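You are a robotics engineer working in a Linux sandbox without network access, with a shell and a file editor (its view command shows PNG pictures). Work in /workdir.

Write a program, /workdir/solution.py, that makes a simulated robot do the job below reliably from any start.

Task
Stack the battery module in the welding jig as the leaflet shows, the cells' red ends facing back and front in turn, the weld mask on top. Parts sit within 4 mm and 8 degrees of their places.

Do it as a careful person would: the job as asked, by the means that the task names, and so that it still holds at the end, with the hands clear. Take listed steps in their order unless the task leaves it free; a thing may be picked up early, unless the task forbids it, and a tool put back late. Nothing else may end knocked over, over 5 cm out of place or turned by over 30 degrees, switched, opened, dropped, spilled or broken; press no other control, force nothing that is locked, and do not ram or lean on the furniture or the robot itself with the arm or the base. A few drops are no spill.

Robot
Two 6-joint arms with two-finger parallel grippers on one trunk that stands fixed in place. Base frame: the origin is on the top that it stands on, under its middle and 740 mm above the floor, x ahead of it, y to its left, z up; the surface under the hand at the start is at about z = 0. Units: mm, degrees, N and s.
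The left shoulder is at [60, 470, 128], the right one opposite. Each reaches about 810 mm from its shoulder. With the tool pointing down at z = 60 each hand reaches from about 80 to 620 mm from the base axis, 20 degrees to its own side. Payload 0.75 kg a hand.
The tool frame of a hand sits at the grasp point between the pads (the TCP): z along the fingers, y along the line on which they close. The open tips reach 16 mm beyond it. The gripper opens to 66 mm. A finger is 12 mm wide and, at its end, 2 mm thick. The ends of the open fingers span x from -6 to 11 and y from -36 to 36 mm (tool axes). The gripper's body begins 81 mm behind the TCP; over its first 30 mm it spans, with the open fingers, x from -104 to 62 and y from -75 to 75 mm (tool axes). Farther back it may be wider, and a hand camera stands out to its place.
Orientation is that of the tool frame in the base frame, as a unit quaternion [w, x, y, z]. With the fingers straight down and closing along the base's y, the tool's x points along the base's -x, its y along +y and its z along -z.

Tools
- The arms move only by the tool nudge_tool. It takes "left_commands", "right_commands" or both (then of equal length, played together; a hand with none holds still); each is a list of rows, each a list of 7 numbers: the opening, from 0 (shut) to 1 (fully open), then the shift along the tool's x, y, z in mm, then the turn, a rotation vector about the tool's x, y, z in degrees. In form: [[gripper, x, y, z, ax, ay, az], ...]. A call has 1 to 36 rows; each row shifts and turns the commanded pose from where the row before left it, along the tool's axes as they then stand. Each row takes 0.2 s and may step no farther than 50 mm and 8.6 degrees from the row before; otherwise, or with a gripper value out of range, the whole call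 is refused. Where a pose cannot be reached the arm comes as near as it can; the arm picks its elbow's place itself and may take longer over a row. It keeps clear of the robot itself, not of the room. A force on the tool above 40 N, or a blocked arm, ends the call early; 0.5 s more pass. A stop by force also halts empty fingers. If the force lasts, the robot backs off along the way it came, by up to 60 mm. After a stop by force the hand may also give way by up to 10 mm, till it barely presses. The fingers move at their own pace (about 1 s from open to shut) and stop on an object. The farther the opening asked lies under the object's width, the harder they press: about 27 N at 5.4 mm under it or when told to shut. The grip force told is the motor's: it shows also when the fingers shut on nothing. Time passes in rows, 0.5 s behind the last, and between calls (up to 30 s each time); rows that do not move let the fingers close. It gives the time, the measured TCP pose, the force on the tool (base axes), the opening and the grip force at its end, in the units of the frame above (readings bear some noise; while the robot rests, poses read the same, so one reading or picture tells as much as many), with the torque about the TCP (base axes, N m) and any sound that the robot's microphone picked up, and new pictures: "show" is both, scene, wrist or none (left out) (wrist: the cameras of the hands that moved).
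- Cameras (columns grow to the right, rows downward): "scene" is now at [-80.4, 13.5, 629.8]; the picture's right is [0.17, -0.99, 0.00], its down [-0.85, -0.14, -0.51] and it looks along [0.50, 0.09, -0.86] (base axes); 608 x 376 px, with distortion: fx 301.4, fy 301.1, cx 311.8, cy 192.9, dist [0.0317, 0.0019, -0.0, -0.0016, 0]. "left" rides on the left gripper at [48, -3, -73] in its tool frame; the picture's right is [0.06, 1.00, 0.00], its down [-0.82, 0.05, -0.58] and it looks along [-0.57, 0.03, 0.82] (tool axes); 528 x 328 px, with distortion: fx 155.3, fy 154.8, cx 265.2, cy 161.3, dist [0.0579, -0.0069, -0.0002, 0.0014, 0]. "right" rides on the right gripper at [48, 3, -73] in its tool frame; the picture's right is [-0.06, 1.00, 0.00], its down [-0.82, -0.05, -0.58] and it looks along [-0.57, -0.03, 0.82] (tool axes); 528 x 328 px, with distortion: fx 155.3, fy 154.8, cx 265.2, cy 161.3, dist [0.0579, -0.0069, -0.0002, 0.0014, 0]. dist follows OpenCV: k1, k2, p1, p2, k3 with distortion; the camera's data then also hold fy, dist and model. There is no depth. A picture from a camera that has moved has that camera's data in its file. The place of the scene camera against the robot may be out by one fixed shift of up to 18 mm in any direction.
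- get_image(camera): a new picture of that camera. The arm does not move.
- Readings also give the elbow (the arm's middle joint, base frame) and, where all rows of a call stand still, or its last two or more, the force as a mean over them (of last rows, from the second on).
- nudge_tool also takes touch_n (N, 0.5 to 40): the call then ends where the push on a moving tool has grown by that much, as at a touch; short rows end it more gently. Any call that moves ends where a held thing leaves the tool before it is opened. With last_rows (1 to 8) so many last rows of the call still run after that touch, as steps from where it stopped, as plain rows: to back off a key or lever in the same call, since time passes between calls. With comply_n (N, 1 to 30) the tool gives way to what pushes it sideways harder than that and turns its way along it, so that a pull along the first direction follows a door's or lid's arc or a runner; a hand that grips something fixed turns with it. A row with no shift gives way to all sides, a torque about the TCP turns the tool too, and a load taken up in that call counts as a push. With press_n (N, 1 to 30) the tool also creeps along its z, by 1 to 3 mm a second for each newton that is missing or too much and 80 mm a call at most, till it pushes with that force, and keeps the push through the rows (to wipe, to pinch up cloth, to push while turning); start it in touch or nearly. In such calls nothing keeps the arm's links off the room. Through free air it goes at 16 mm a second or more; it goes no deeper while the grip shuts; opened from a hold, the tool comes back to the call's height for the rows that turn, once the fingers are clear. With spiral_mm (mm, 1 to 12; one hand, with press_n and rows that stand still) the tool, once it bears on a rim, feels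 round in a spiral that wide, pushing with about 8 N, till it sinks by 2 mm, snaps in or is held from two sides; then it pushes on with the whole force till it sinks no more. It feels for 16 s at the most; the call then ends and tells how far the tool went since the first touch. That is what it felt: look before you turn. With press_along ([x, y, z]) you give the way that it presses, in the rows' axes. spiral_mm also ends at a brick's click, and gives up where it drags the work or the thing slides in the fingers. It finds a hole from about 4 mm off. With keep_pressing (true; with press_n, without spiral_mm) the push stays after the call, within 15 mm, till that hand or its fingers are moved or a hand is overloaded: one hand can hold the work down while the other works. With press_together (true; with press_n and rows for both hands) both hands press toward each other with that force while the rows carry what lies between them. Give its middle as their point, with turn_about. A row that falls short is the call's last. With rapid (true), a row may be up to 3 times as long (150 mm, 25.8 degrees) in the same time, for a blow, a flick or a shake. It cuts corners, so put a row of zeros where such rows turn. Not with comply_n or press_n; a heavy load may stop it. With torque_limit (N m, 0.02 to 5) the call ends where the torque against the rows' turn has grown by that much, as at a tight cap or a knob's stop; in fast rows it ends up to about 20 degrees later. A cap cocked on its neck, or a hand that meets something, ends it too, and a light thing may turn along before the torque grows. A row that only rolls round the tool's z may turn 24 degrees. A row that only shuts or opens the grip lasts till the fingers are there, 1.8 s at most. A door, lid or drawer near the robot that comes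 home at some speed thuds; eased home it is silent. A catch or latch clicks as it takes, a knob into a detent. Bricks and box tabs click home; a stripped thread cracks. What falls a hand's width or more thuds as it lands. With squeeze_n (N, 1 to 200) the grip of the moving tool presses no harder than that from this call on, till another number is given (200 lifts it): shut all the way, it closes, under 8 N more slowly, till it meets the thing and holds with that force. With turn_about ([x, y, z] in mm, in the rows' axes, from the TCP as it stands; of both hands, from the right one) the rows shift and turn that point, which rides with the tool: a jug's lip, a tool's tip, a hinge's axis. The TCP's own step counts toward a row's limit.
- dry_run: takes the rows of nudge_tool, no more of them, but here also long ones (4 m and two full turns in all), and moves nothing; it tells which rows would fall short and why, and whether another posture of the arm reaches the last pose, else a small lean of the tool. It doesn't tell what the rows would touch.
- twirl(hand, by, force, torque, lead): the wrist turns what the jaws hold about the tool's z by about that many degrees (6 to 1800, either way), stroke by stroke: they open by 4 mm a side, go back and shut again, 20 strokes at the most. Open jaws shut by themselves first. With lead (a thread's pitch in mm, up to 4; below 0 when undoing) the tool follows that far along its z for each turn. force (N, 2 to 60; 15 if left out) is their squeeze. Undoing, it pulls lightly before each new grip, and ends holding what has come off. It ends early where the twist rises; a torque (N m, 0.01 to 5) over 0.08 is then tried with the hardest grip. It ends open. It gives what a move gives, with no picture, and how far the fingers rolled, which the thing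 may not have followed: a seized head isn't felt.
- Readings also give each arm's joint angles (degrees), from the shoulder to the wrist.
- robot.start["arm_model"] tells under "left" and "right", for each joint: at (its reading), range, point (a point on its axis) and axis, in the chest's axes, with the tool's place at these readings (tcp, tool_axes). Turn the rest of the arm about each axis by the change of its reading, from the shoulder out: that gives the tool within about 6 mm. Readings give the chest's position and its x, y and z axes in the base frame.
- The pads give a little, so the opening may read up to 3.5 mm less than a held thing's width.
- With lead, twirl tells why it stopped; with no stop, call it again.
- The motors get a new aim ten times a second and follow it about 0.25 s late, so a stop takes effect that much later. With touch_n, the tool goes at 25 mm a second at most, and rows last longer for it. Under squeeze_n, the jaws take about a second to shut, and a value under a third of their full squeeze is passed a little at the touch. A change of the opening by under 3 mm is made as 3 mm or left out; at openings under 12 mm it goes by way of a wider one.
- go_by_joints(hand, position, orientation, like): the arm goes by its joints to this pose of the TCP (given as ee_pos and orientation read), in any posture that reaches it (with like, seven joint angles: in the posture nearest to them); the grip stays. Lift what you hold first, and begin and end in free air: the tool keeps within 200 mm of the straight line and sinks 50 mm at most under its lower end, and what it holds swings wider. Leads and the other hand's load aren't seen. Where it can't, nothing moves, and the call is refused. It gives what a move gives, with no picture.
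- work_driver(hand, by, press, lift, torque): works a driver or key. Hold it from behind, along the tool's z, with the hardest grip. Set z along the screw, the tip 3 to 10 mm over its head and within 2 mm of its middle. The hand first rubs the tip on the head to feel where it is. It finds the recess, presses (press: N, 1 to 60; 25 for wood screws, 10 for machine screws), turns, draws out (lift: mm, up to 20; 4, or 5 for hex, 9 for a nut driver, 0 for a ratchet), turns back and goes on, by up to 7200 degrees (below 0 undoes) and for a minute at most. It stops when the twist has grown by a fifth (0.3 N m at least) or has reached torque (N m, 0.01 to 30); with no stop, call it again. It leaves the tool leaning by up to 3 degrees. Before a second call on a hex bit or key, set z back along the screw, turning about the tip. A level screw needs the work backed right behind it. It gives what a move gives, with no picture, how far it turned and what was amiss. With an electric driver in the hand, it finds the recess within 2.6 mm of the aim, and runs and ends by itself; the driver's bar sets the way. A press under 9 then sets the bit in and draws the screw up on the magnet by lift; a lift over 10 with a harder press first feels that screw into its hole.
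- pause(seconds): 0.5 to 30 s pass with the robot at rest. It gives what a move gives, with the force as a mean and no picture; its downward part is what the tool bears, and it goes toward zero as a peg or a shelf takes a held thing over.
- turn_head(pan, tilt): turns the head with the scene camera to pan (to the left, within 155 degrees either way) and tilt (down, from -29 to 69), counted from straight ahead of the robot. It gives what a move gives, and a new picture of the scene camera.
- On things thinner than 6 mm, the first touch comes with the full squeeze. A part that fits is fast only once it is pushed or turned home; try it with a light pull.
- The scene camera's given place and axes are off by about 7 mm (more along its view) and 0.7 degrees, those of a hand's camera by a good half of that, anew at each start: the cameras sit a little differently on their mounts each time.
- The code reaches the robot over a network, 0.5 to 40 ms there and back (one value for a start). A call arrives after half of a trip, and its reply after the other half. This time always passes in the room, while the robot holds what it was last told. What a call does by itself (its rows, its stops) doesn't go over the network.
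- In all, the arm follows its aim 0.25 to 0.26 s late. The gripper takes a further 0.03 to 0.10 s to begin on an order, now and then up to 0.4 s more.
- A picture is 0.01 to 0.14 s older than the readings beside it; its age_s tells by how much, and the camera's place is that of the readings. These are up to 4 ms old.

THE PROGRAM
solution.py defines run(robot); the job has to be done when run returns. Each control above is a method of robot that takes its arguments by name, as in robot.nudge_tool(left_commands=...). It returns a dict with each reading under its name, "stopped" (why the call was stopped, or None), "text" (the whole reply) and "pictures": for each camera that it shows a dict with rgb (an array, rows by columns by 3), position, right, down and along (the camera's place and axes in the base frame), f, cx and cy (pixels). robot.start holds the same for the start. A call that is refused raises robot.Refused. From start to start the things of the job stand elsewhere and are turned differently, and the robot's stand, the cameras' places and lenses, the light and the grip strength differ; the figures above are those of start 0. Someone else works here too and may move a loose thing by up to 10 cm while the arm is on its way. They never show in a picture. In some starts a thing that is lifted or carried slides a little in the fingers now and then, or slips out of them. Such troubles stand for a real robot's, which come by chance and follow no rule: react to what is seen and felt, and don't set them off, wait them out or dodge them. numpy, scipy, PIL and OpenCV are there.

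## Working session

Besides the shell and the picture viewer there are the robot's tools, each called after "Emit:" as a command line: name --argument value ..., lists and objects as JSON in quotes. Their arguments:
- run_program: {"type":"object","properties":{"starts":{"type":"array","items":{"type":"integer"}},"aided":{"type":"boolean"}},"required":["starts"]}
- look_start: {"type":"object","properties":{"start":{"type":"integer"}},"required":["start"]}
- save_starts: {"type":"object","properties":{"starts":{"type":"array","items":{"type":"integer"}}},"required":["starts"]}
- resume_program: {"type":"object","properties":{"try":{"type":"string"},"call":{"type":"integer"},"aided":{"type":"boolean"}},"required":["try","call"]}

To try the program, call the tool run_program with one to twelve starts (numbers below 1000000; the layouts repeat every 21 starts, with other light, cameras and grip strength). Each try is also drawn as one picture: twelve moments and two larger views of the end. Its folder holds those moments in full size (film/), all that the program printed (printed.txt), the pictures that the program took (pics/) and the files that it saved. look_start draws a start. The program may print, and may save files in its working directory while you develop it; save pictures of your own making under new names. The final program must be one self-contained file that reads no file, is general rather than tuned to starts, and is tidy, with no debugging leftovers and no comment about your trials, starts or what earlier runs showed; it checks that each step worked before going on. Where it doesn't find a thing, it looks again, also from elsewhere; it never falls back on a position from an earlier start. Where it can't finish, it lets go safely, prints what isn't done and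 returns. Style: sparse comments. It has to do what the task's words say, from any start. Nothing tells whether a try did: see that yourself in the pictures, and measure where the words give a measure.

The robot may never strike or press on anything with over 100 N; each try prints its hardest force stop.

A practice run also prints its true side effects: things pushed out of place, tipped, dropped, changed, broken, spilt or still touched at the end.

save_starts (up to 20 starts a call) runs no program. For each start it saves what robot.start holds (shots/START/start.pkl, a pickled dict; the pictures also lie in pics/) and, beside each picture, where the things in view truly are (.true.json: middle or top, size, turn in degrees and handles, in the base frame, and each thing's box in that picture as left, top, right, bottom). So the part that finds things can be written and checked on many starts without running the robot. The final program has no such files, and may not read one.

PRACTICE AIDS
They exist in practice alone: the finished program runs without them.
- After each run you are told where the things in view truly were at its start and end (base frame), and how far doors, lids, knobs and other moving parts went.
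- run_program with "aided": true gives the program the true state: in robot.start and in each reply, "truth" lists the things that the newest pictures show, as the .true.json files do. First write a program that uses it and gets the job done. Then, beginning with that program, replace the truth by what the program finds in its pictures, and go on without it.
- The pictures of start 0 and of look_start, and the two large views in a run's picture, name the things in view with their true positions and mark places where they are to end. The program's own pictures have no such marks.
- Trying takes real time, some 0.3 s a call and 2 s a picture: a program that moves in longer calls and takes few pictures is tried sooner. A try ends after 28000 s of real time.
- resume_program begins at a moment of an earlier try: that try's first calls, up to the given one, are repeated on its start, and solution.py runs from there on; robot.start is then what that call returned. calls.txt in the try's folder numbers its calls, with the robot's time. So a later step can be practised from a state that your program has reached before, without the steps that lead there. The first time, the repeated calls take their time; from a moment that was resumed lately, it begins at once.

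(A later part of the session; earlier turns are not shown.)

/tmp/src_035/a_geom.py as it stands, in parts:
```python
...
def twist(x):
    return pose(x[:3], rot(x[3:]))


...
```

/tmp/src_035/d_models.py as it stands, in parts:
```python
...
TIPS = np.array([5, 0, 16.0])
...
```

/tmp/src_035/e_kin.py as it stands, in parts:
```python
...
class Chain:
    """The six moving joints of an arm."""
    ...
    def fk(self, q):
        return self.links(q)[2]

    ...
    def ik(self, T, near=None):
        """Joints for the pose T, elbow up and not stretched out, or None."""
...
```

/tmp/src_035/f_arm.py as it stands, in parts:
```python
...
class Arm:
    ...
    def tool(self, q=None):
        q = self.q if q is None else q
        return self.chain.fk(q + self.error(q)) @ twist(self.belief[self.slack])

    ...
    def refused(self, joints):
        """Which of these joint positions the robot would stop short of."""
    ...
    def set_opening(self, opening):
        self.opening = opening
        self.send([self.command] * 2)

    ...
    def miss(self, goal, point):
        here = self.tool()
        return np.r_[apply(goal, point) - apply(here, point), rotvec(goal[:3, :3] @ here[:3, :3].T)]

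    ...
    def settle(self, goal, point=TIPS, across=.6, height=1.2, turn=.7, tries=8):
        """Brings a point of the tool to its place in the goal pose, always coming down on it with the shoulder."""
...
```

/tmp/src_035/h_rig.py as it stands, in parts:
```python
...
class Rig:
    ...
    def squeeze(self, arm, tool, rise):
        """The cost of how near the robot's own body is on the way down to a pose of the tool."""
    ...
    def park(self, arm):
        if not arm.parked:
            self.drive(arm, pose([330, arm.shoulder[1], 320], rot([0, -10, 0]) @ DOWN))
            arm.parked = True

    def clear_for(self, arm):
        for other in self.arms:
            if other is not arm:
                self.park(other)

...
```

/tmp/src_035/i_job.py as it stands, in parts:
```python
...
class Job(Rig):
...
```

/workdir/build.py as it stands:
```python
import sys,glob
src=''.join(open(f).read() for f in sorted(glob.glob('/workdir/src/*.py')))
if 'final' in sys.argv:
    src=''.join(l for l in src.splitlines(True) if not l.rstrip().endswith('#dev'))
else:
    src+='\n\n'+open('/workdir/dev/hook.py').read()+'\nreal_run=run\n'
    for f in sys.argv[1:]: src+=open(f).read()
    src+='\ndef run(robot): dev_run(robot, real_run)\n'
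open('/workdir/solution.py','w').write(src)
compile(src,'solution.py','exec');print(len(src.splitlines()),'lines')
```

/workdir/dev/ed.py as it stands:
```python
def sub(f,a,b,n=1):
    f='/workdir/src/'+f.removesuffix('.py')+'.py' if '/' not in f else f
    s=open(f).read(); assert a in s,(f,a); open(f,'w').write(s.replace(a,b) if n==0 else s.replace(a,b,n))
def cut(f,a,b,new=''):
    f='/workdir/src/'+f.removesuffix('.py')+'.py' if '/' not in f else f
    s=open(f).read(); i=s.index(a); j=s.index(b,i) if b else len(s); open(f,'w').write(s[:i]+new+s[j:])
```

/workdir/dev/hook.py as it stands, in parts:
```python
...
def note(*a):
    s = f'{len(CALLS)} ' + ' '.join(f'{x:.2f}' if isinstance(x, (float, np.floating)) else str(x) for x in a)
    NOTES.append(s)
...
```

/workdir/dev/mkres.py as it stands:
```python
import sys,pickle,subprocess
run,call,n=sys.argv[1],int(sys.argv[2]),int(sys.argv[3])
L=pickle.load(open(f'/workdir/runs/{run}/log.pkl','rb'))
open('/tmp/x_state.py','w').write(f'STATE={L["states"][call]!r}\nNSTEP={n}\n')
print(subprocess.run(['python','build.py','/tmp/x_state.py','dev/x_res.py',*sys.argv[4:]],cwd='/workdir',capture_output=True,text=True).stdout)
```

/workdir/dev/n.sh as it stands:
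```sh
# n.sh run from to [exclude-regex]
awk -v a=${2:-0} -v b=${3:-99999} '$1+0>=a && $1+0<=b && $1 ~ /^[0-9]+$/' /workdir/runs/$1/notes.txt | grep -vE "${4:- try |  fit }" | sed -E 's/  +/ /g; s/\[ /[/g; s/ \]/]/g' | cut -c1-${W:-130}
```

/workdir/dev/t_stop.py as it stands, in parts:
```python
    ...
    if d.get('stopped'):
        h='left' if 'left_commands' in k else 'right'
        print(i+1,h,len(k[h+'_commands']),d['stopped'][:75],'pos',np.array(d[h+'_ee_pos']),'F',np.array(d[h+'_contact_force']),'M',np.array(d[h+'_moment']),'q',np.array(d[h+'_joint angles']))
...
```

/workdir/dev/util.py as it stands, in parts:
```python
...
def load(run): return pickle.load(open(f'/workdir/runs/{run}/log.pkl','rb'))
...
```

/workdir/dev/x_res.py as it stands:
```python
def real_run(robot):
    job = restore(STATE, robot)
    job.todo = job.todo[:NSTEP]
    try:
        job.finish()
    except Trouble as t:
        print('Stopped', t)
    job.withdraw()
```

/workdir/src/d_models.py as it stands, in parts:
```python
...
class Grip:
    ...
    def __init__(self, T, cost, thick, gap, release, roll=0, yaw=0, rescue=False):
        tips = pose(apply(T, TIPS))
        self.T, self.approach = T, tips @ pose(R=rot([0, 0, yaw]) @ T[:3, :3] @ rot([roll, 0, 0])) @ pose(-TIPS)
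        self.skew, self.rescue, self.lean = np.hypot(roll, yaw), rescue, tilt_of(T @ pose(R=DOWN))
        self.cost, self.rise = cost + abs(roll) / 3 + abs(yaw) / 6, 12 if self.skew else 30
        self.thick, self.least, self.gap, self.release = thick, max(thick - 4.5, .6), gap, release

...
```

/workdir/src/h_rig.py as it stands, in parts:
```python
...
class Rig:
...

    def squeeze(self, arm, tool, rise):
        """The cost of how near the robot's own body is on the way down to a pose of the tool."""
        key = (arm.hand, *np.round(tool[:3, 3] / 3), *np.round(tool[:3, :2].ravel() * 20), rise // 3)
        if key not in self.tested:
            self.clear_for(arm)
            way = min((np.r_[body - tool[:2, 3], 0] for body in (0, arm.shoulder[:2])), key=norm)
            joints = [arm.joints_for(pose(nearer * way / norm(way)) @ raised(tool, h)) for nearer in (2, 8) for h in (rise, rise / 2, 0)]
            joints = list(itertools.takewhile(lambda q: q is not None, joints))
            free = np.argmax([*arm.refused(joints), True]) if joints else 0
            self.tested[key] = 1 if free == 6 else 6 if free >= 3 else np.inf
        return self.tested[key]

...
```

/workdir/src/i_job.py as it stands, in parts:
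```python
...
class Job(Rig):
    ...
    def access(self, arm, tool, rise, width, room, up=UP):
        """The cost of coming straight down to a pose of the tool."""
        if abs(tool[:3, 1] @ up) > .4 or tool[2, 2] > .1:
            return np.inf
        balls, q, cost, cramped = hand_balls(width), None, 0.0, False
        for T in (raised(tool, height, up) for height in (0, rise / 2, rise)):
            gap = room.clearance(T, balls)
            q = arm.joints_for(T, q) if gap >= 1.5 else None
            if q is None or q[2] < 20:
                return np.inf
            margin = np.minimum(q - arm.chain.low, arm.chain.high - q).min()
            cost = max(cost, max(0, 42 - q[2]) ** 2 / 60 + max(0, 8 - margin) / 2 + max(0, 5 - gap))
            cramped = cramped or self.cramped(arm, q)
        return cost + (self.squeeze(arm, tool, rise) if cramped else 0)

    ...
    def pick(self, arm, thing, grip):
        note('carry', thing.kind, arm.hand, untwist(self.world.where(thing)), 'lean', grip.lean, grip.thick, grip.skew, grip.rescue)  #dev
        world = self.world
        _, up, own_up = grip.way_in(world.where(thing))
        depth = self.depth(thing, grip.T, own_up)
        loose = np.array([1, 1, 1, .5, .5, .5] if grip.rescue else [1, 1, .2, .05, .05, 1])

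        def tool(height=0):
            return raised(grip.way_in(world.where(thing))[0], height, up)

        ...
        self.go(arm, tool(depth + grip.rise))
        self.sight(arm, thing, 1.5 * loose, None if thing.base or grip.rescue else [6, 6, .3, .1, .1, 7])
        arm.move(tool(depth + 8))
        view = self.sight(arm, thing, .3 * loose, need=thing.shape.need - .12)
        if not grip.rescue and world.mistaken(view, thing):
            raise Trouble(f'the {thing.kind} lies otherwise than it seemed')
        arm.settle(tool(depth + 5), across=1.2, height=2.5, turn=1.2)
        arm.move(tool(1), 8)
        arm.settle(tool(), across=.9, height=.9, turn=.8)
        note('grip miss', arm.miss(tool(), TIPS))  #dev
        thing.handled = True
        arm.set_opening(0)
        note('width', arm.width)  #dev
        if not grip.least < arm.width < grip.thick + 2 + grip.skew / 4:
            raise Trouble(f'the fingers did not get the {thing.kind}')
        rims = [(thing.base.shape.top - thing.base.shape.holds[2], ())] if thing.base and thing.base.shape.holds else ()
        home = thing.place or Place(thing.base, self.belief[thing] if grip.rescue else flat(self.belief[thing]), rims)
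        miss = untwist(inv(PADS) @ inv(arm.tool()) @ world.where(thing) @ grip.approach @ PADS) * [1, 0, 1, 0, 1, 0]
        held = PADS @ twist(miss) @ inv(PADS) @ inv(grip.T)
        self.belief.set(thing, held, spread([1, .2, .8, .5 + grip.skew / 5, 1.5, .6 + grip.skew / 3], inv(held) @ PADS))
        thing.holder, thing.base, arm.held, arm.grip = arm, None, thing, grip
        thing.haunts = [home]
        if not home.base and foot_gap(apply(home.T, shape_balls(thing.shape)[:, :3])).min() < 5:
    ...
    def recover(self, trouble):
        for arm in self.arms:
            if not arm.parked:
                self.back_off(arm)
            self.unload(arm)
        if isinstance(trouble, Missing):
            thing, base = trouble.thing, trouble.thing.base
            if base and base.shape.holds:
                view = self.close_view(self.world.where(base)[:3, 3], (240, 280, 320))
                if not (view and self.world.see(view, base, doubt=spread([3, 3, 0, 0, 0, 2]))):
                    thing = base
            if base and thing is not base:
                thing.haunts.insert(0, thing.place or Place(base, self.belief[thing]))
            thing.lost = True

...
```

```bash
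cd /workdir/dev; cat core.py | head -30; python - <<'E'
from core import *
import re
L=load('035_start91')
for i in list(range(1395,1415))+list(range(1532,1545)):
    n,k,d=L['calls'][i]; print(i+1,n,len(k.get('left_commands',[])),d['text'][:130].replace('\n',' ') if n=='dry_run' else d['left_joint angles'])
E
grep -E "checkpoint" ../runs/035_start91/notes.txt | tail -2;  W=150 bash n.sh 035_start88 990 1030 ' fit '
```

```text
import sys,pickle,json,time,glob
sys.path.insert(0,'/workdir/dev')
for f in sorted(glob.glob('/workdir/src/*.py')): exec(compile(open(f).read(),f,'exec'))
exec(open("/workdir/dev/hook.py").read())
from util import load,pics,montage,zoom,start,plot
np.set_printoptions(precision=2,suppress=True,linewidth=200)
exec(open('/workdir/dev/tools.py').read())
1396 dry_run 10 every row is in reach
1397 dry_run 10 every row is in reach
1398 dry_run 10 every row is in reach
1399 dry_run 10 every row is in reach
1400 dry_run 10 every row is in reach
1401 dry_run 10 every row is in reach
1402 dry_run 10 every row is in reach
1403 dry_run 10 every row is in reach
1404 dry_run 10 every row is in reach
1405 dry_run 10 every row is in reach
1406 dry_run 10 every row is in reach
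1407 dry_run 10 every row is in reach
1408 dry_run 26 every row is in reach
1409 nudge_tool 20 [20.2, -32.3, 0.0, 146.7, 2.5, 67.0, -80.8]
1410 nudge_tool 1 [20.2, -32.3, 0.0, 146.8, 2.5, 67.0, -80.8]
1411 nudge_tool 5 [21.0, -28.3, 0.0, 150.1, 2.7, 61.4, -80.7]
1412 nudge_tool 1 [21.0, -28.3, 0.0, 150.1, 2.7, 61.4, -80.7]
1413 nudge_tool 4 [21.2, -29.0, 0.0, 150.4, 2.9, 60.6, -80.8]
1414 nudge_tool 6 [21.0, -26.6, 0.0, 151.8, 2.5, 57.2, -80.3]
1415 nudge_tool 3 [21.1, -26.5, 0.0, 151.8, 2.5, 57.1, -80.3]
1533 nudge_tool 3 [21.5, -26.0, 0.0, 152.2, 3.0, 55.7, 100.3]
1534 nudge_tool 6 [21.7, -29.5, 0.0, 150.2, 2.5, 61.7, 101.0]
1535 nudge_tool 6 [21.7, -31.8, 0.0, 147.6, 2.5, 66.7, 101.1]
1536 dry_run 10 left hand would fall short: row 7, 10 (row 7: the arm would meet the robot's body; short by 4.0 mm and 0.0 degrees; no clear postu
1537 dry_run 10 every row is in reach
1538 dry_run 10 every row is in reach
1539 dry_run 10 left hand would fall short: row 10 (row 10: the arm would meet the robot's body; short by 13.0 mm and 0.0 degrees; no clear postur
1540 dry_run 34 left hand would fall short: row 7, 8, 9, 10, 11, 12, 13, 14, 15, 16, 17, 18, 19, 20, 21, 22, 23, 24, 25, 26, 27, 28, 29, 30, 31, 3
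1541 dry_run 8 every row is in reach
1542 dry_run 34 left hand would fall short: row 7, 9 (row 7: the arm would meet the robot's body; short by 3.0 mm and 3.0 degrees; another posture
1543 dry_run 34 left hand would fall short: row 31 (row 31: the arm would meet the robot's body; short by 1.0 mm and 5.0 degrees; another posture 
1544 dry_run 34 left hand would fall short: row 7, 8, 9, 10, 11, 12, 13, 14, 15, 16, 17, 19, 20, 21, 22, 23, 25 (row 7: the arm would meet the rob
1545 dry_run 9 every row is in reach
1339 checkpoint 2
1370 checkpoint 1
990 try 2 [0.3 2.2 1.2 0.6 0.1 0.2]
991 try 3 [-0.3 -1.2 -1.9 -0.6 0.3 -0.1]
992 try 4 [-0.2 1.6 2.1 0.4 -0.1 -0.1]
993 try 5 [0.4 -0.6 2.2 0.2 0.1 -0.1]
994 try 0 [0.1 -1.3 -3.9 -0.2 0.2 0.1]
995 try 1 [0.9 0.3 2. -0. 0.1 -0.2]
996 try 2 [0.6 1.1 2.2 0.7 -0. 0.4]
997 try 3 [-0.2 -0.7 -1.3 -0. 0.3 0.2]
998 try 4 [0.2 -0.3 0.7 0.1 0.1 0.1]
998 peck True [0.2 -0.3 0.7 0.1 0.1 0.1]
1000 entry 6.80 0 -3.35 -3.20 [-0.6 -0.7 -0. 0.1 0.7 0.3]
1002 seat 1.06 1.30 [-0.5 -1.6 -1.1 -0.3 1. -0.4]
1006 placed link [0.9 0.4 0.7 -0.4 -0.2 0.2]
1006 checkpoint 5
1006 carry link right [109. -333.9 -0.1 -0. 0. 170.3] lean 20.00 10 0.00 False
1025 try 0 [1.4 1.7 -1.1 0.7 -1.1 -0.1]
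1026 try 1 [-0.8 0.7 -0.8 -0. 0. 0.2]
1027 try 0 [0.4 -0.6 -2.5 0.2 0.1 0.]
1028 TROUBLE the right arm stopped: right hand out of reach, approached as far as the arm can
```

```bash
cd /workdir/dev; python - <<'E'
from core import *
import re
L=load('035_start91')
A={a['call']:a for a in L['arms'] if a['hand']=='left'}
S=L['start']; ch=Chain(S['arm_model']['left'],np.array(S['chest position'],float))
cmd=None
for i in range(1300,1475):
    n,k,d=L['calls'][i]
    if i+1 in A: cmd=A[i+1]['command']
    if i<1370: continue
    if n=='dry_run' and 'left_commands' in k and len(k['left_commands'])==10:
        T=ch.fk(cmd)
        for r in k['left_commands']: T=T@twist(np.array(r[1:]))
        print(i+1,T[:3,3],ch.ik(T),d['text'][:45])
    elif n=='nudge_tool' and i+1 in (1414,1457): 
        T=ch.fk(A[i]['command'])
        for r in k['left_commands']: T=T@twist(np.array(r[1:]))
        print(i+1,'MOVE',T[:3,3],ch.ik(T))
E
```

```text
1372 [194.23 409.81  41.48] [ 20.81 -27.28 154.45   2.97  55.06 -80.64] every row is in reach
1373 [196.2  420.4   41.48] [ 16.63 -27.8  154.79   2.97  55.26 -84.82] every row is in reach
1374 [192.36 399.21  41.48] [ 24.87 -26.54 153.97   2.98  54.8  -76.59] every row is in reach
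1375 [196.28 417.26  41.43] [ 18.18 -27.67 154.71   2.66  55.04  96.92] every row is in reach
1376 [198.32 427.84  41.42] [ 13.93 -28.06 154.96   2.67  55.18  92.66] every row is in reach
1377 [194.35 406.68  41.43] [ 22.32 -27.07 154.31   2.66  54.84 101.07] every row is in reach
1378 [197.09 409.38  44.44] [   6.87  -27.82  155.21   15.35   55.84 -102.01] every row is in reach
1379 [199.31 420.11  44.53] [   2.56  -27.64  155.1    15.17   56.52 -106.16] every row is in reach
1380 [194.95 398.68  44.34] [ 11.2  -27.76 155.17  15.48  55.07 -97.83] every row is in reach
1381 [194.54 417.86  42.21] [ 31.17 -24.79 153.2   -8.48  58.1  116.49] every row is in reach
1382 [196.3  428.5   42.09] [ 27.4  -25.78 153.87  -8.8   57.81 112.9 ] every row is in reach
1383 [192.85 407.17  42.33] [ 34.75 -23.66 152.39  -8.14  58.31 119.87] every row is in reach
1384 [200.93 410.34  47.49] [  -6.53  -24.86  155.25   25.94   59.51 -121.77] every row is in reach
1385 [203.22 421.35  47.57] [ -10.49  -24.07  154.7    25.17   60.46 -125.16] every row is in reach
1386 [198.67 399.37  47.39] [  -2.41  -25.46  155.66   26.67   58.44 -118.23] every row is in reach
1387 [193.74 417.78  43.41] [ 41.85 -19.34 151.13 -16.42  63.02 131.75] every row is in reach
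1388 [195.35 428.61  43.23] [ 38.74 -20.68 152.19 -17.2   62.5  129.12] every row is in reach
1389 [192.18 406.88  43.58] [ 44.76 -17.92 149.96 -15.65  63.49 134.18] every row is in reach
1390 [204.1  412.29  49.46] [ -15.76  -20.31  154.78   31.98   63.53 -134.86] every row is in reach
1391 [206.29 423.48  49.49] [ -19.26  -19.21  153.91   30.75   64.52 -137.47] every row is in reach
1392 [201.9  401.12  49.42] [ -12.05  -21.28  155.53   33.22   62.41 -132.09] every row is in reach
1393 [193.46 417.08  44.39] [ 48.56 -13.76 149.18 -20.63  67.47 140.96] every row is in reach
1394 [195.03 428.07  44.21] [ 45.94 -15.2  150.5  -21.69  66.83 139.05] every row is in reach
1395 [191.94 406.03  44.55] [ 50.99 -12.28 147.77 -19.62  68.07 142.71] every row is in reach
1396 [192.67 410.51  40.84] [ 33.41 -23.82 152.84  -7.98  57.89 -61.5 ] every row is in reach
1397 [194.38 421.18  40.73] [ 29.76 -24.9  153.6   -8.32  57.67 -64.96] every row is in reach
1398 [191.03 399.77  40.95] [ 36.86 -22.6  151.95  -7.62  58.06 -58.25] every row is in reach
1399 [199.29 416.81  42.94] [  4.16 -27.51 155.34  15.1   55.63  75.41] every row is in reach
1400 [201.56 427.55  43.02] [ -0.11 -27.2  155.14  14.91  56.24  71.29] every row is in reach
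1401 [197.09 406.1   42.85] [  8.49 -27.6  155.39  15.24  54.93  79.59] every row is in reach
1402 [192.03 410.68  40.64] [ 43.59 -17.97 150.69 -15.77  62.55 -46.69] every row is in reach
1403 [193.6  421.56  40.47] [ 40.6  -19.34 151.82 -16.55  62.07 -49.18] every row is in reach
1404 [190.5  399.73  40.79] [ 46.37 -16.52 149.45 -15.    62.99 -44.39] every row is in reach
1405 [203.13 417.59  44.54] [ -8.93 -23.89 155.25  25.6   59.05  55.85] every row is in reach
1406 [205.43 428.61  44.6 ] [-12.78 -23.01 154.62  24.82  59.91  52.56] every row is in reach
1407 [200.86 406.6   44.45] [ -4.9  -24.61 155.75  26.34  58.05  59.3 ] every row is in reach
1414 MOVE [200.29 407.98  38.82] [ 21.28 -24.53 153.26   2.41  54.29 -79.75]
1417 [193.24 398.63  40.81] [ 25.23 -26.28 153.95   2.72  54.41 -76.11] left hand would fall short: row 7, 10 (row 7:
1418 [198.78 428.55  40.84] [ 13.36 -27.76 154.91   2.89  55.07  91.92] left hand would fall short: row 7, 9, 10 (row
1419 [197.91 408.74  43.87] [   7.31  -27.67  155.21   15.23   55.39 -101.57] left hand would fall short: row 7, 10 (row 7:
1420 [200.13 419.46  43.96] [   3.01  -27.52  155.12   15.07   56.07 -105.72] left hand would fall short: row 7, 10 (row 7:
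1421 [195.78 398.06  43.77] [ 11.63 -27.6  155.17  15.33  54.62 -97.38] left hand would fall short: row 7, 10 (row 7:
1422 [194.96 418.59  41.74] [ 30.58 -24.67 153.2   -8.28  57.94 115.77] left hand would fall short: row 7, 9, 10 (row
1423 [196.73 429.23  41.62] [ 26.8  -25.63 153.86  -8.6   57.65 112.18] left hand would fall short: row 7, 9, 10 (row
1424 [193.26 407.89  41.85] [ 34.17 -23.56 152.41  -7.94  58.16 119.17] left hand would fall short: row 7, 9, 10 (row
1425 [201.73 409.65  47.05] [  -6.09  -24.83  155.27   25.97   59.08 -121.44] left hand would fall short: row 10 (row 10: t
1426 [194.13 418.52  43.04] [ 41.32 -19.33 151.16 -16.29  62.85 131.15] left hand would fall short: row 7, 9, 10 (row
1427 [192.31 406.77  44.28] [ 50.53 -12.34 147.82 -19.55  67.91 142.24] left hand would fall short: row 7, 10 (row 7:
1428 [194.55 421.07  39.61] [ 40.81 -18.97 151.79 -16.85  61.76 -48.78] left hand would fall short: row 7, 10 (row 7:
1429 [203.59 418.28  43.71] [ -9.26 -23.39 155.16  25.67  58.99  55.31] left hand would fall short: row 10 (row 10: t
1457 MOVE [203.78 415.81  42.03] [ 17.44 -25.97 153.45   3.04  54.56  96.7 ]
1461 [195.23 408.62  40.79] [ 21.41 -26.86 154.34   2.72  54.68 -79.97] left hand would fall short: row 7, 10 (row 7:
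1462 [193.36 398.01  40.8 ] [ 25.42 -26.11 153.84   2.72  54.43 -75.96] left hand would fall short: row 7, 10 (row 7:
1463 [198.98 427.79  40.81] [ 13.62 -27.71 154.89   2.91  54.98  92.13] left hand would fall short: row 10 (row 10: t
1464 [198.03 408.15  43.84] [   7.57  -27.54  155.13   15.2    55.37 -101.34] left hand would fall short: row 10 (row 10: t
1465 [195.89 397.46  43.73] [ 11.87 -27.45 155.08  15.31  54.6  -97.17] left hand would fall short: row 7, 10 (row 7:
1466 [207.21 422.14  49.09] [ -18.59  -19.21  153.92   30.92   64.08 -137.04] every row is in reach
1467 [193.72 409.32  40.08] [ 33.85 -23.31 152.69  -8.24  57.59 -60.94] left hand would fall short: row 7, 10 (row 7:
1468 [195.43 420.01  39.96] [ 30.24 -24.41 153.47  -8.59  57.35 -64.35] left hand would fall short: row 7, 9, 10 (row
1469 [192.08 398.57  40.19] [ 37.25 -22.09 151.79  -7.89  57.77 -57.74] left hand would fall short: row 10 (row 10: t
1470 [199.95 416.76  42.23] [  3.94 -27.08 155.27  15.34  55.46  74.9 ] left hand would fall short: row 10 (row 10: t
1471 [202.23 427.51  42.31] [ -0.3  -26.76 155.06  15.13  56.07  70.83] left hand would fall short: row 10 (row 10: t
1472 [197.76 406.05  42.14] [  8.23 -27.18 155.34  15.5   54.76  79.04] left hand would fall short: row 7, 10 (row 7:
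1473 [201.51 406.53  43.62] [ -5.02 -24.11 155.68  26.55  57.89  58.85] left hand would fall short: row 10 (row 10: t
```

```bash
cd /workdir; cat > /tmp/x_t.py <<'E'
def real_run(robot):
    job = Job(robot); arm = job.arms[0]
    q=np.array([20.81,-27.28,154.45,2.97,55.06,-80.64])
    js=[q+[0,0,d,0,-d,0] for d in (-6,-4,-3,-2,-1,0,1,2,3)]
    for real in (66,16,36):
        arm.set_opening(real)
        for o in (16,36,66):
            arm.opening=o
            print(real,o,arm.refused(js).astype(int))
E
python build.py /tmp/x_t.py
```

```text
2335 lines
```

Emit:
run_program --starts '[0]'

```text
start 0: the program ran to its end; ended at 4 s after 12 calls; force stops 0; side effects: none; picture: runs/036_start0/film.png
truly, at the start (base frame, mm): small battery cell middle [363.0, 453.0, 65.0], turned -88.0 degrees; small battery cell middle [365.0, 391.0, 65.0], turned -88.0 degrees; small battery cell middle [368.0, 329.0, 65.0], turned -88.0 degrees; small battery cell middle [467.0, 457.0, 65.0], turned -88.0 degrees; small battery cell middle [469.0, 395.0, 65.0], turned -88.0 degrees; small battery cell middle [472.0, 333.0, 65.0], turned -88.0 degrees; insulating plate middle [412.0, -143.0, 57.0], turned -92.0 degrees; insulating plate middle [411.0, -179.0, 57.0], turned -92.0 degrees; insulating plate middle [410.0, -215.0, 57.0], turned -92.0 degrees; insulating plate middle [408.0, -251.0, 57.0], turned -92.0 degrees; insulating plate middle [407.0, -287.0, 57.0], turned -92.0 degrees; link carrier middle [169.0, -305.0, 7.0], turned -166.0 degrees; cell link middle [319.0, 43.0, 8.0], turned 73.0 degrees; cell link middle [434.0, 15.0, 8.0], turned -130.0 degrees; cell link middle [259.0, -181.0, 8.0], turned 126.0 degrees; cell link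 middle [417.0, -82.0, 8.0], turned 140.0 degrees
truly, at the end (base frame, mm): small battery cell middle [363.0, 453.0, 65.0], turned -88.0 degrees; small battery cell middle [365.0, 391.0, 65.0], turned -88.0 degrees; small battery cell middle [368.0, 329.0, 65.0], turned -88.0 degrees; small battery cell middle [467.0, 457.0, 65.0], turned -88.0 degrees; small battery cell middle [469.0, 395.0, 65.0], turned -88.0 degrees; small battery cell middle [472.0, 333.0, 65.0], turned -88.0 degrees; insulating plate middle [412.0, -143.0, 57.0], turned -92.0 degrees; insulating plate middle [411.0, -179.0, 57.0], turned -92.0 degrees; insulating plate middle [410.0, -215.0, 57.0], turned -92.0 degrees; insulating plate middle [408.0, -251.0, 57.0], turned -92.0 degrees; insulating plate middle [407.0, -287.0, 57.0], turned -92.0 degrees; link carrier middle [169.0, -305.0, 7.0], turned -166.0 degrees; cell link middle [319.0, 43.0, 8.0], turned 73.0 degrees; cell link middle [434.0, 15.0, 8.0], turned -130.0 degrees; cell link middle [259.0, -181.0, 8.0], turned 126.0 degrees; cell link middle [417.0, -82.0, 8.0], turned 140.0 degrees
66 16 [0 1 1 1 1 1 1 1 1]
66 36 [0 1 1 1 1 1 1 1 1]
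66 66 [0 1 1 1 1 1 1 1 1]
16 16 [0 0 0 0 0 0 1 1 1]
16 36 [0 0 0 0 0 0 1 1 1]
16 66 [0 0 0 0 0 0 1 1 1]
36 16 [0 0 0 0 1 1 1 1 1]
36 36 [0 0 0 0 1 1 1 1 1]
36 66 [0 0 0 0 1 1 1 1 1]
calls 12 wall 3 cpu 0
```

```bash
cd /workdir; cat > /tmp/e.py <<'E'
import sys; sys.path.insert(0,'/workdir/dev')
from ed import *
sub('h_rig',"def squeeze(self, arm, tool, rise):","def squeeze(self, arm, tool, rise, width):")
sub('h_rig',"key = (arm.hand, *np.round(tool[:3, 3] / 3), *np.round(tool[:3, :2].ravel() * 20), rise // 3)","key = (arm.hand, *np.round(tool[:3, 3] / 3), *np.round(tool[:3, :2].ravel() * 20), rise // 3, width)")
sub('h_rig',"""            self.clear_for(arm)
            way = min(""","""            self.clear_for(arm)
            # A dry run reckons with the fingers as they stand.
            if not arm.held and not width - 3 < arm.width < width + 12:
                self.park(arm)
                arm.set_opening(width)
            way = min(""")
sub('i_job',"self.squeeze(arm, tool, rise) if","self.squeeze(arm, tool, rise, width) if")
sub('i_job',"""                    if not arm.parked:
                        step(arm)""","""                    if arm.held or not arm.parked:
                        step(arm)""")
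sub('i_job',"""        arm.settle(tool(), across=.9, height=.9, turn=.8)
        note('grip miss', arm.miss(tool(), TIPS))  #dev
        thing.handled = True
        arm.set_opening(0)
        note('width', arm.width)  #dev
        if not grip.least < arm.width < grip.thick + 2 + grip.skew / 4:
""","""        # Fingertips that are a little low catch in the carrier's holes.
        for height in (0, 2) if thing.kind == 'carrier' else (0,):
            if height:
                arm.set_opening(grip.gap)
            arm.settle(tool(height), across=.9, height=.9, turn=.8)
            note('grip miss', arm.miss(tool(), TIPS))  #dev
            thing.handled = True
            arm.set_opening(0)
            note('width', arm.width)  #dev
            if arm.width < grip.most:
                break
        if not grip.least < arm.width < grip.most:
""")
sub('d_models',"        self.thick, self.least, self.gap, self.release = thick, max(thick - 4.5, .6), gap, release","        self.least, self.most, self.gap, self.release = max(thick - 4.5, .6), thick + 2 + self.skew / 4, gap, release")
sub('i_job',"grip.lean, grip.thick, grip.skew","grip.lean, grip.most, grip.skew")
E
python /tmp/e.py; grep -n "\.thick" src/*.py dev/x_*.py dev/hook.py; grep checkpoint runs/035_start93/notes.txt | sed -n 11,13p;  python dev/mkres.py 035_start93 $(grep checkpoint runs/035_start93/notes.txt | sed -n 12p | cut -d' ' -f1) 2
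```

```text
dev/x_hard.py:12:            note('TAKES',t.kind,untwist(T)[[0,1,5]],len(ways),[f"{c:.0f}{a.hand[0]}/{tilt_of(g.T@pose(R=DOWN)):.0f}/{g.thick}/{g.skew:.0f}" for c,a,g in ways[:6]])
dev/x_sq.py:10:            note('TAKES',t.kind,untwist(T)[[0,1,5]],skew,len(ways),[f"{c:.0f}{a.hand[0]}/{tilt_of(g.T@pose(R=DOWN)):.0f}/{g.thick}/{g.skew:.0f}" for c,a,g in ways[:4]])
636 checkpoint 10
673 checkpoint 9
801 checkpoint 8
2346 lines
```

Emit:
resume_program --try "035_start93" --call 673

```text
start 93: the program ran to its end; ended at 1051 s after 103 calls; force stops 0; side effects: none; picture: runs/037_start93/film.png
truly, at the start (base frame, mm): small battery cell middle [225.0, 396.0, 65.0], turned -88.0 degrees; small battery cell middle [227.0, 334.0, 65.0], turned -88.0 degrees; small battery cell middle [229.0, 272.0, 65.0], turned -88.0 degrees; small battery cell middle [329.0, 399.0, 65.0], turned -88.0 degrees; small battery cell middle [331.0, 337.0, 65.0], turned -88.0 degrees; small battery cell middle [332.0, 276.0, 65.0], turned -88.0 degrees; insulating plate middle [308.0, -212.0, 57.0], turned -90.0 degrees; insulating plate middle [308.0, -248.0, 57.0], turned -90.0 degrees; insulating plate middle [308.0, -284.0, 57.0], turned -90.0 degrees; insulating plate middle [309.0, -320.0, 57.0], turned -90.0 degrees; insulating plate middle [309.0, -356.0, 57.0], turned -90.0 degrees; link carrier middle [275.0, -476.0, 7.0], turned -12.0 degrees; cell link middle [265.0, 60.0, 8.0], turned 44.0 degrees; cell link middle [426.0, -323.0, 8.0], turned -147.0 degrees; cell link middle [212.0, -189.0, 8.0], turned 103.0 degrees; cell link middle [52.0, -201.0, 8.0], turned 102.0 degrees
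truly, at the end (base frame, mm): small battery cell middle [148.0, -28.0, 72.0], turned -90.0 degrees; small battery cell middle [148.0, 4.0, 72.0], turned 90.0 degrees; small battery cell middle [148.0, 100.0, 72.0], turned -90.0 degrees; small battery cell middle [148.0, 36.0, 72.0], turned -90.0 degrees; small battery cell middle [148.0, 69.0, 72.0], turned 90.0 degrees; small battery cell middle [148.0, -60.0, 72.0], turned 90.0 degrees; insulating plate middle [148.0, -13.0, 63.0], turned -90.0 degrees; insulating plate middle [149.0, 52.0, 63.0], turned -90.0 degrees; insulating plate middle [147.0, 85.0, 63.0], turned -90.0 degrees; link carrier middle [147.0, 21.0, 127.0], turned -90.0 degrees; cell link middle [165.0, 85.0, 132.0], turned 90.0 degrees; cell link middle [426.0, -323.0, 8.0], turned -147.0 degrees; cell link middle [212.0, -189.0, 8.0], turned 103.0 degrees; cell link middle [52.0, -201.0, 8.0], turned 102.0 degrees; cell link middle [313.0, -99.0, 8.0], turned 131.0 degrees; black end lug middle [316.0, 189.0, 8.0], turned 131.0 degrees
calls 103 wall 104 cpu 7
```

```bash
cd /workdir; W=150 bash dev/n.sh 037_start93 0 70 ' try ' | head -30; python dev/mkres.py 035_start91 1370 1
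```

```text
0 checkpoint 2
23 carry carrier right [272.5 -477.1 -0. 0. 0.1 77.5] lean 10.00 12.20 0.00 False
25 fit 0 carrier 0.75 221 [1.2 2.3 2.2 0. -0.1 -0.3] chi 2.63
27 fit 1 carrier 0.68 216 [0.1 -0.2 0.3 -0. -0.1 0.] chi 0.77
32 grip miss [-0.3 -0.1 -0.2 0.3 0.1 -0.3]
33 width 10.20
33 draw 50 [50. 0. 10.] 0.00
37 fit 2 carrier held 0.66 175 [-0. 0.3 -0. -0. -0.3 -0.2] chi 0.77
37 depth 6.43 6.87
37 put carrier True [0. 0. 120.6 0. 0. 0.]
39 fit 3 jig 0.00 0 [0. 0. 0. 0. 0. 0.] chi 0.00
39 fit 4 carrier held 0.53 175 [-0. -0.1 0. -0.1 0.1 0.1] chi 0.72
41 fit 5 jig 0.00 0 [0. 0. 0. 0. 0. 0.] chi 0.00
41 fit 6 carrier held 0.54 175 [0. -0. 0.1 -0.1 0.1 0.] chi 0.48
47 peck True [-0.1 0.3 1. 0.1 -0.1 0.4]
49 fit 7 jig 0.00 0 [0. 0. 0. 0. 0. 0.] chi 0.00
49 fit 8 carrier held 0.54 172 [0. -0. 0. -0. 0.1 0.] chi 0.39
49 entry 39.40 0 -4.09 -3.75 [-0.4 -0.6 0. -0.1 -0.1 0.6]
50 sink 17.31 [-0.4 -0.9 2.1 0.1 0.1 0.1]
51 sink 4 [-0.6 -1. 2.6 0.3 0.4 -0.1]
53 fit 9 jig 0.70 22 [0.2 -0. 0. 0. 0. 0.] chi 0.37
53 fit 10 carrier held 0.48 171 [-0.1 0. 0.1 -0. 0.1 0.] chi 0.58
53 seat 0.66 1.32 [-0.4 -1.6 -0.7 -0.2 0.4 -0.1]
57 fit 11 jig 0.72 8 [-0.1 -0. 0. 0. -0. -0.] chi 0.18
57 fit 12 carrier 0.54 208 [-0.4 1.6 0.4 -0.2 0. -0.] chi 1.69
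57 placed carrier [-0.3 1. 0.3 -0.2 -0. -0.]
57 checkpoint 1
2346 lines
```

Emit:
resume_program --try "035_start91" --call 1370

```text
start 91: the program ran to its end; ended at 1953 s after 76 calls; force stops 0; side effects: none; picture: runs/038_start91/film.png
truly, at the start (base frame, mm): small battery cell middle [318.0, 434.0, 65.0], turned -91.0 degrees; small battery cell middle [317.0, 372.0, 65.0], turned -91.0 degrees; small battery cell middle [317.0, 310.0, 65.0], turned -91.0 degrees; small battery cell middle [422.0, 433.0, 65.0], turned -91.0 degrees; small battery cell middle [421.0, 371.0, 65.0], turned -91.0 degrees; small battery cell middle [421.0, 309.0, 65.0], turned -91.0 degrees; insulating plate middle [416.0, -117.0, 57.0], turned -85.0 degrees; insulating plate middle [419.0, -153.0, 57.0], turned -85.0 degrees; insulating plate middle [422.0, -189.0, 57.0], turned -85.0 degrees; insulating plate middle [426.0, -224.0, 57.0], turned -85.0 degrees; insulating plate middle [429.0, -260.0, 57.0], turned -85.0 degrees; link carrier middle [51.0, -242.0, 7.0], turned -98.0 degrees; cell link middle [400.0, -1.0, 8.0], turned 92.0 degrees; cell link middle [375.0, -446.0, 8.0], turned 170.0 degrees; cell link middle [389.0, 80.0, 8.0], turned 148.0 degrees; cell link middle [250.0, -163.0, 8.0], turned -36.0 degrees
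truly, at the end (base frame, mm): small battery cell middle [248.0, 150.0, 72.0], turned -90.0 degrees; small battery cell middle [248.0, 86.0, 72.0], turned -90.0 degrees; small battery cell middle [248.0, -10.0, 72.0], turned 90.0 degrees; small battery cell middle [248.0, 21.0, 72.0], turned -90.0 degrees; small battery cell middle [248.0, 117.0, 72.0], turned 90.0 degrees; small battery cell middle [248.0, 54.0, 72.0], turned 90.0 degrees; insulating plate middle [248.0, 37.0, 63.0], turned 90.0 degrees; insulating plate middle [249.0, 70.0, 63.0], turned -90.0 degrees; insulating plate middle [248.0, 102.0, 63.0], turned -90.0 degrees; insulating plate middle [248.0, 134.0, 63.0], turned -90.0 degrees; link carrier middle [248.0, 70.0, 127.0], turned -90.0 degrees; cell link middle [231.0, 37.0, 132.0], turned -90.0 degrees; cell link middle [230.0, 101.0, 132.0], turned -89.0 degrees; black end lug middle [230.0, 167.0, 132.0], turned -90.0 degrees; red end lug middle [230.0, -27.0, 132.0], turned -90.0 degrees; weld mask middle [248.0, 69.0, 148.0], turned -90.0 degrees
calls 76 wall 90 cpu 5
```

```bash
cd /workdir; W=150 bash dev/n.sh 038_start91 0 170 ' try | fit ' | head -30; python build.py
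```

```text
0 checkpoint 1
38 carry mask left [211. 411.5 0. -0. 0. 169.8] lean 20.00 15.40 0.00 False
46 grip miss [0.3 -0.6 0.3 0. -0.2 0.2]
47 width 13.80
49 depth 15.79 16.25
49 put mask True [0. 0. 127.2 0. 0. 0.]
65 peck True [0.1 -0.1 -0.3 0.4 0.3 -0.]
67 entry 16.40 0 -6.97 -6.42 [0.5 -0.7 0. 0.2 0.3 -0.]
69 seat 0.10 0.74 [-0.2 0. -0.1 0.2 0.2 -0.1]
73 placed mask [-0.1 0.3 -0. -0.1 -0. 0.1]
2336 lines
```

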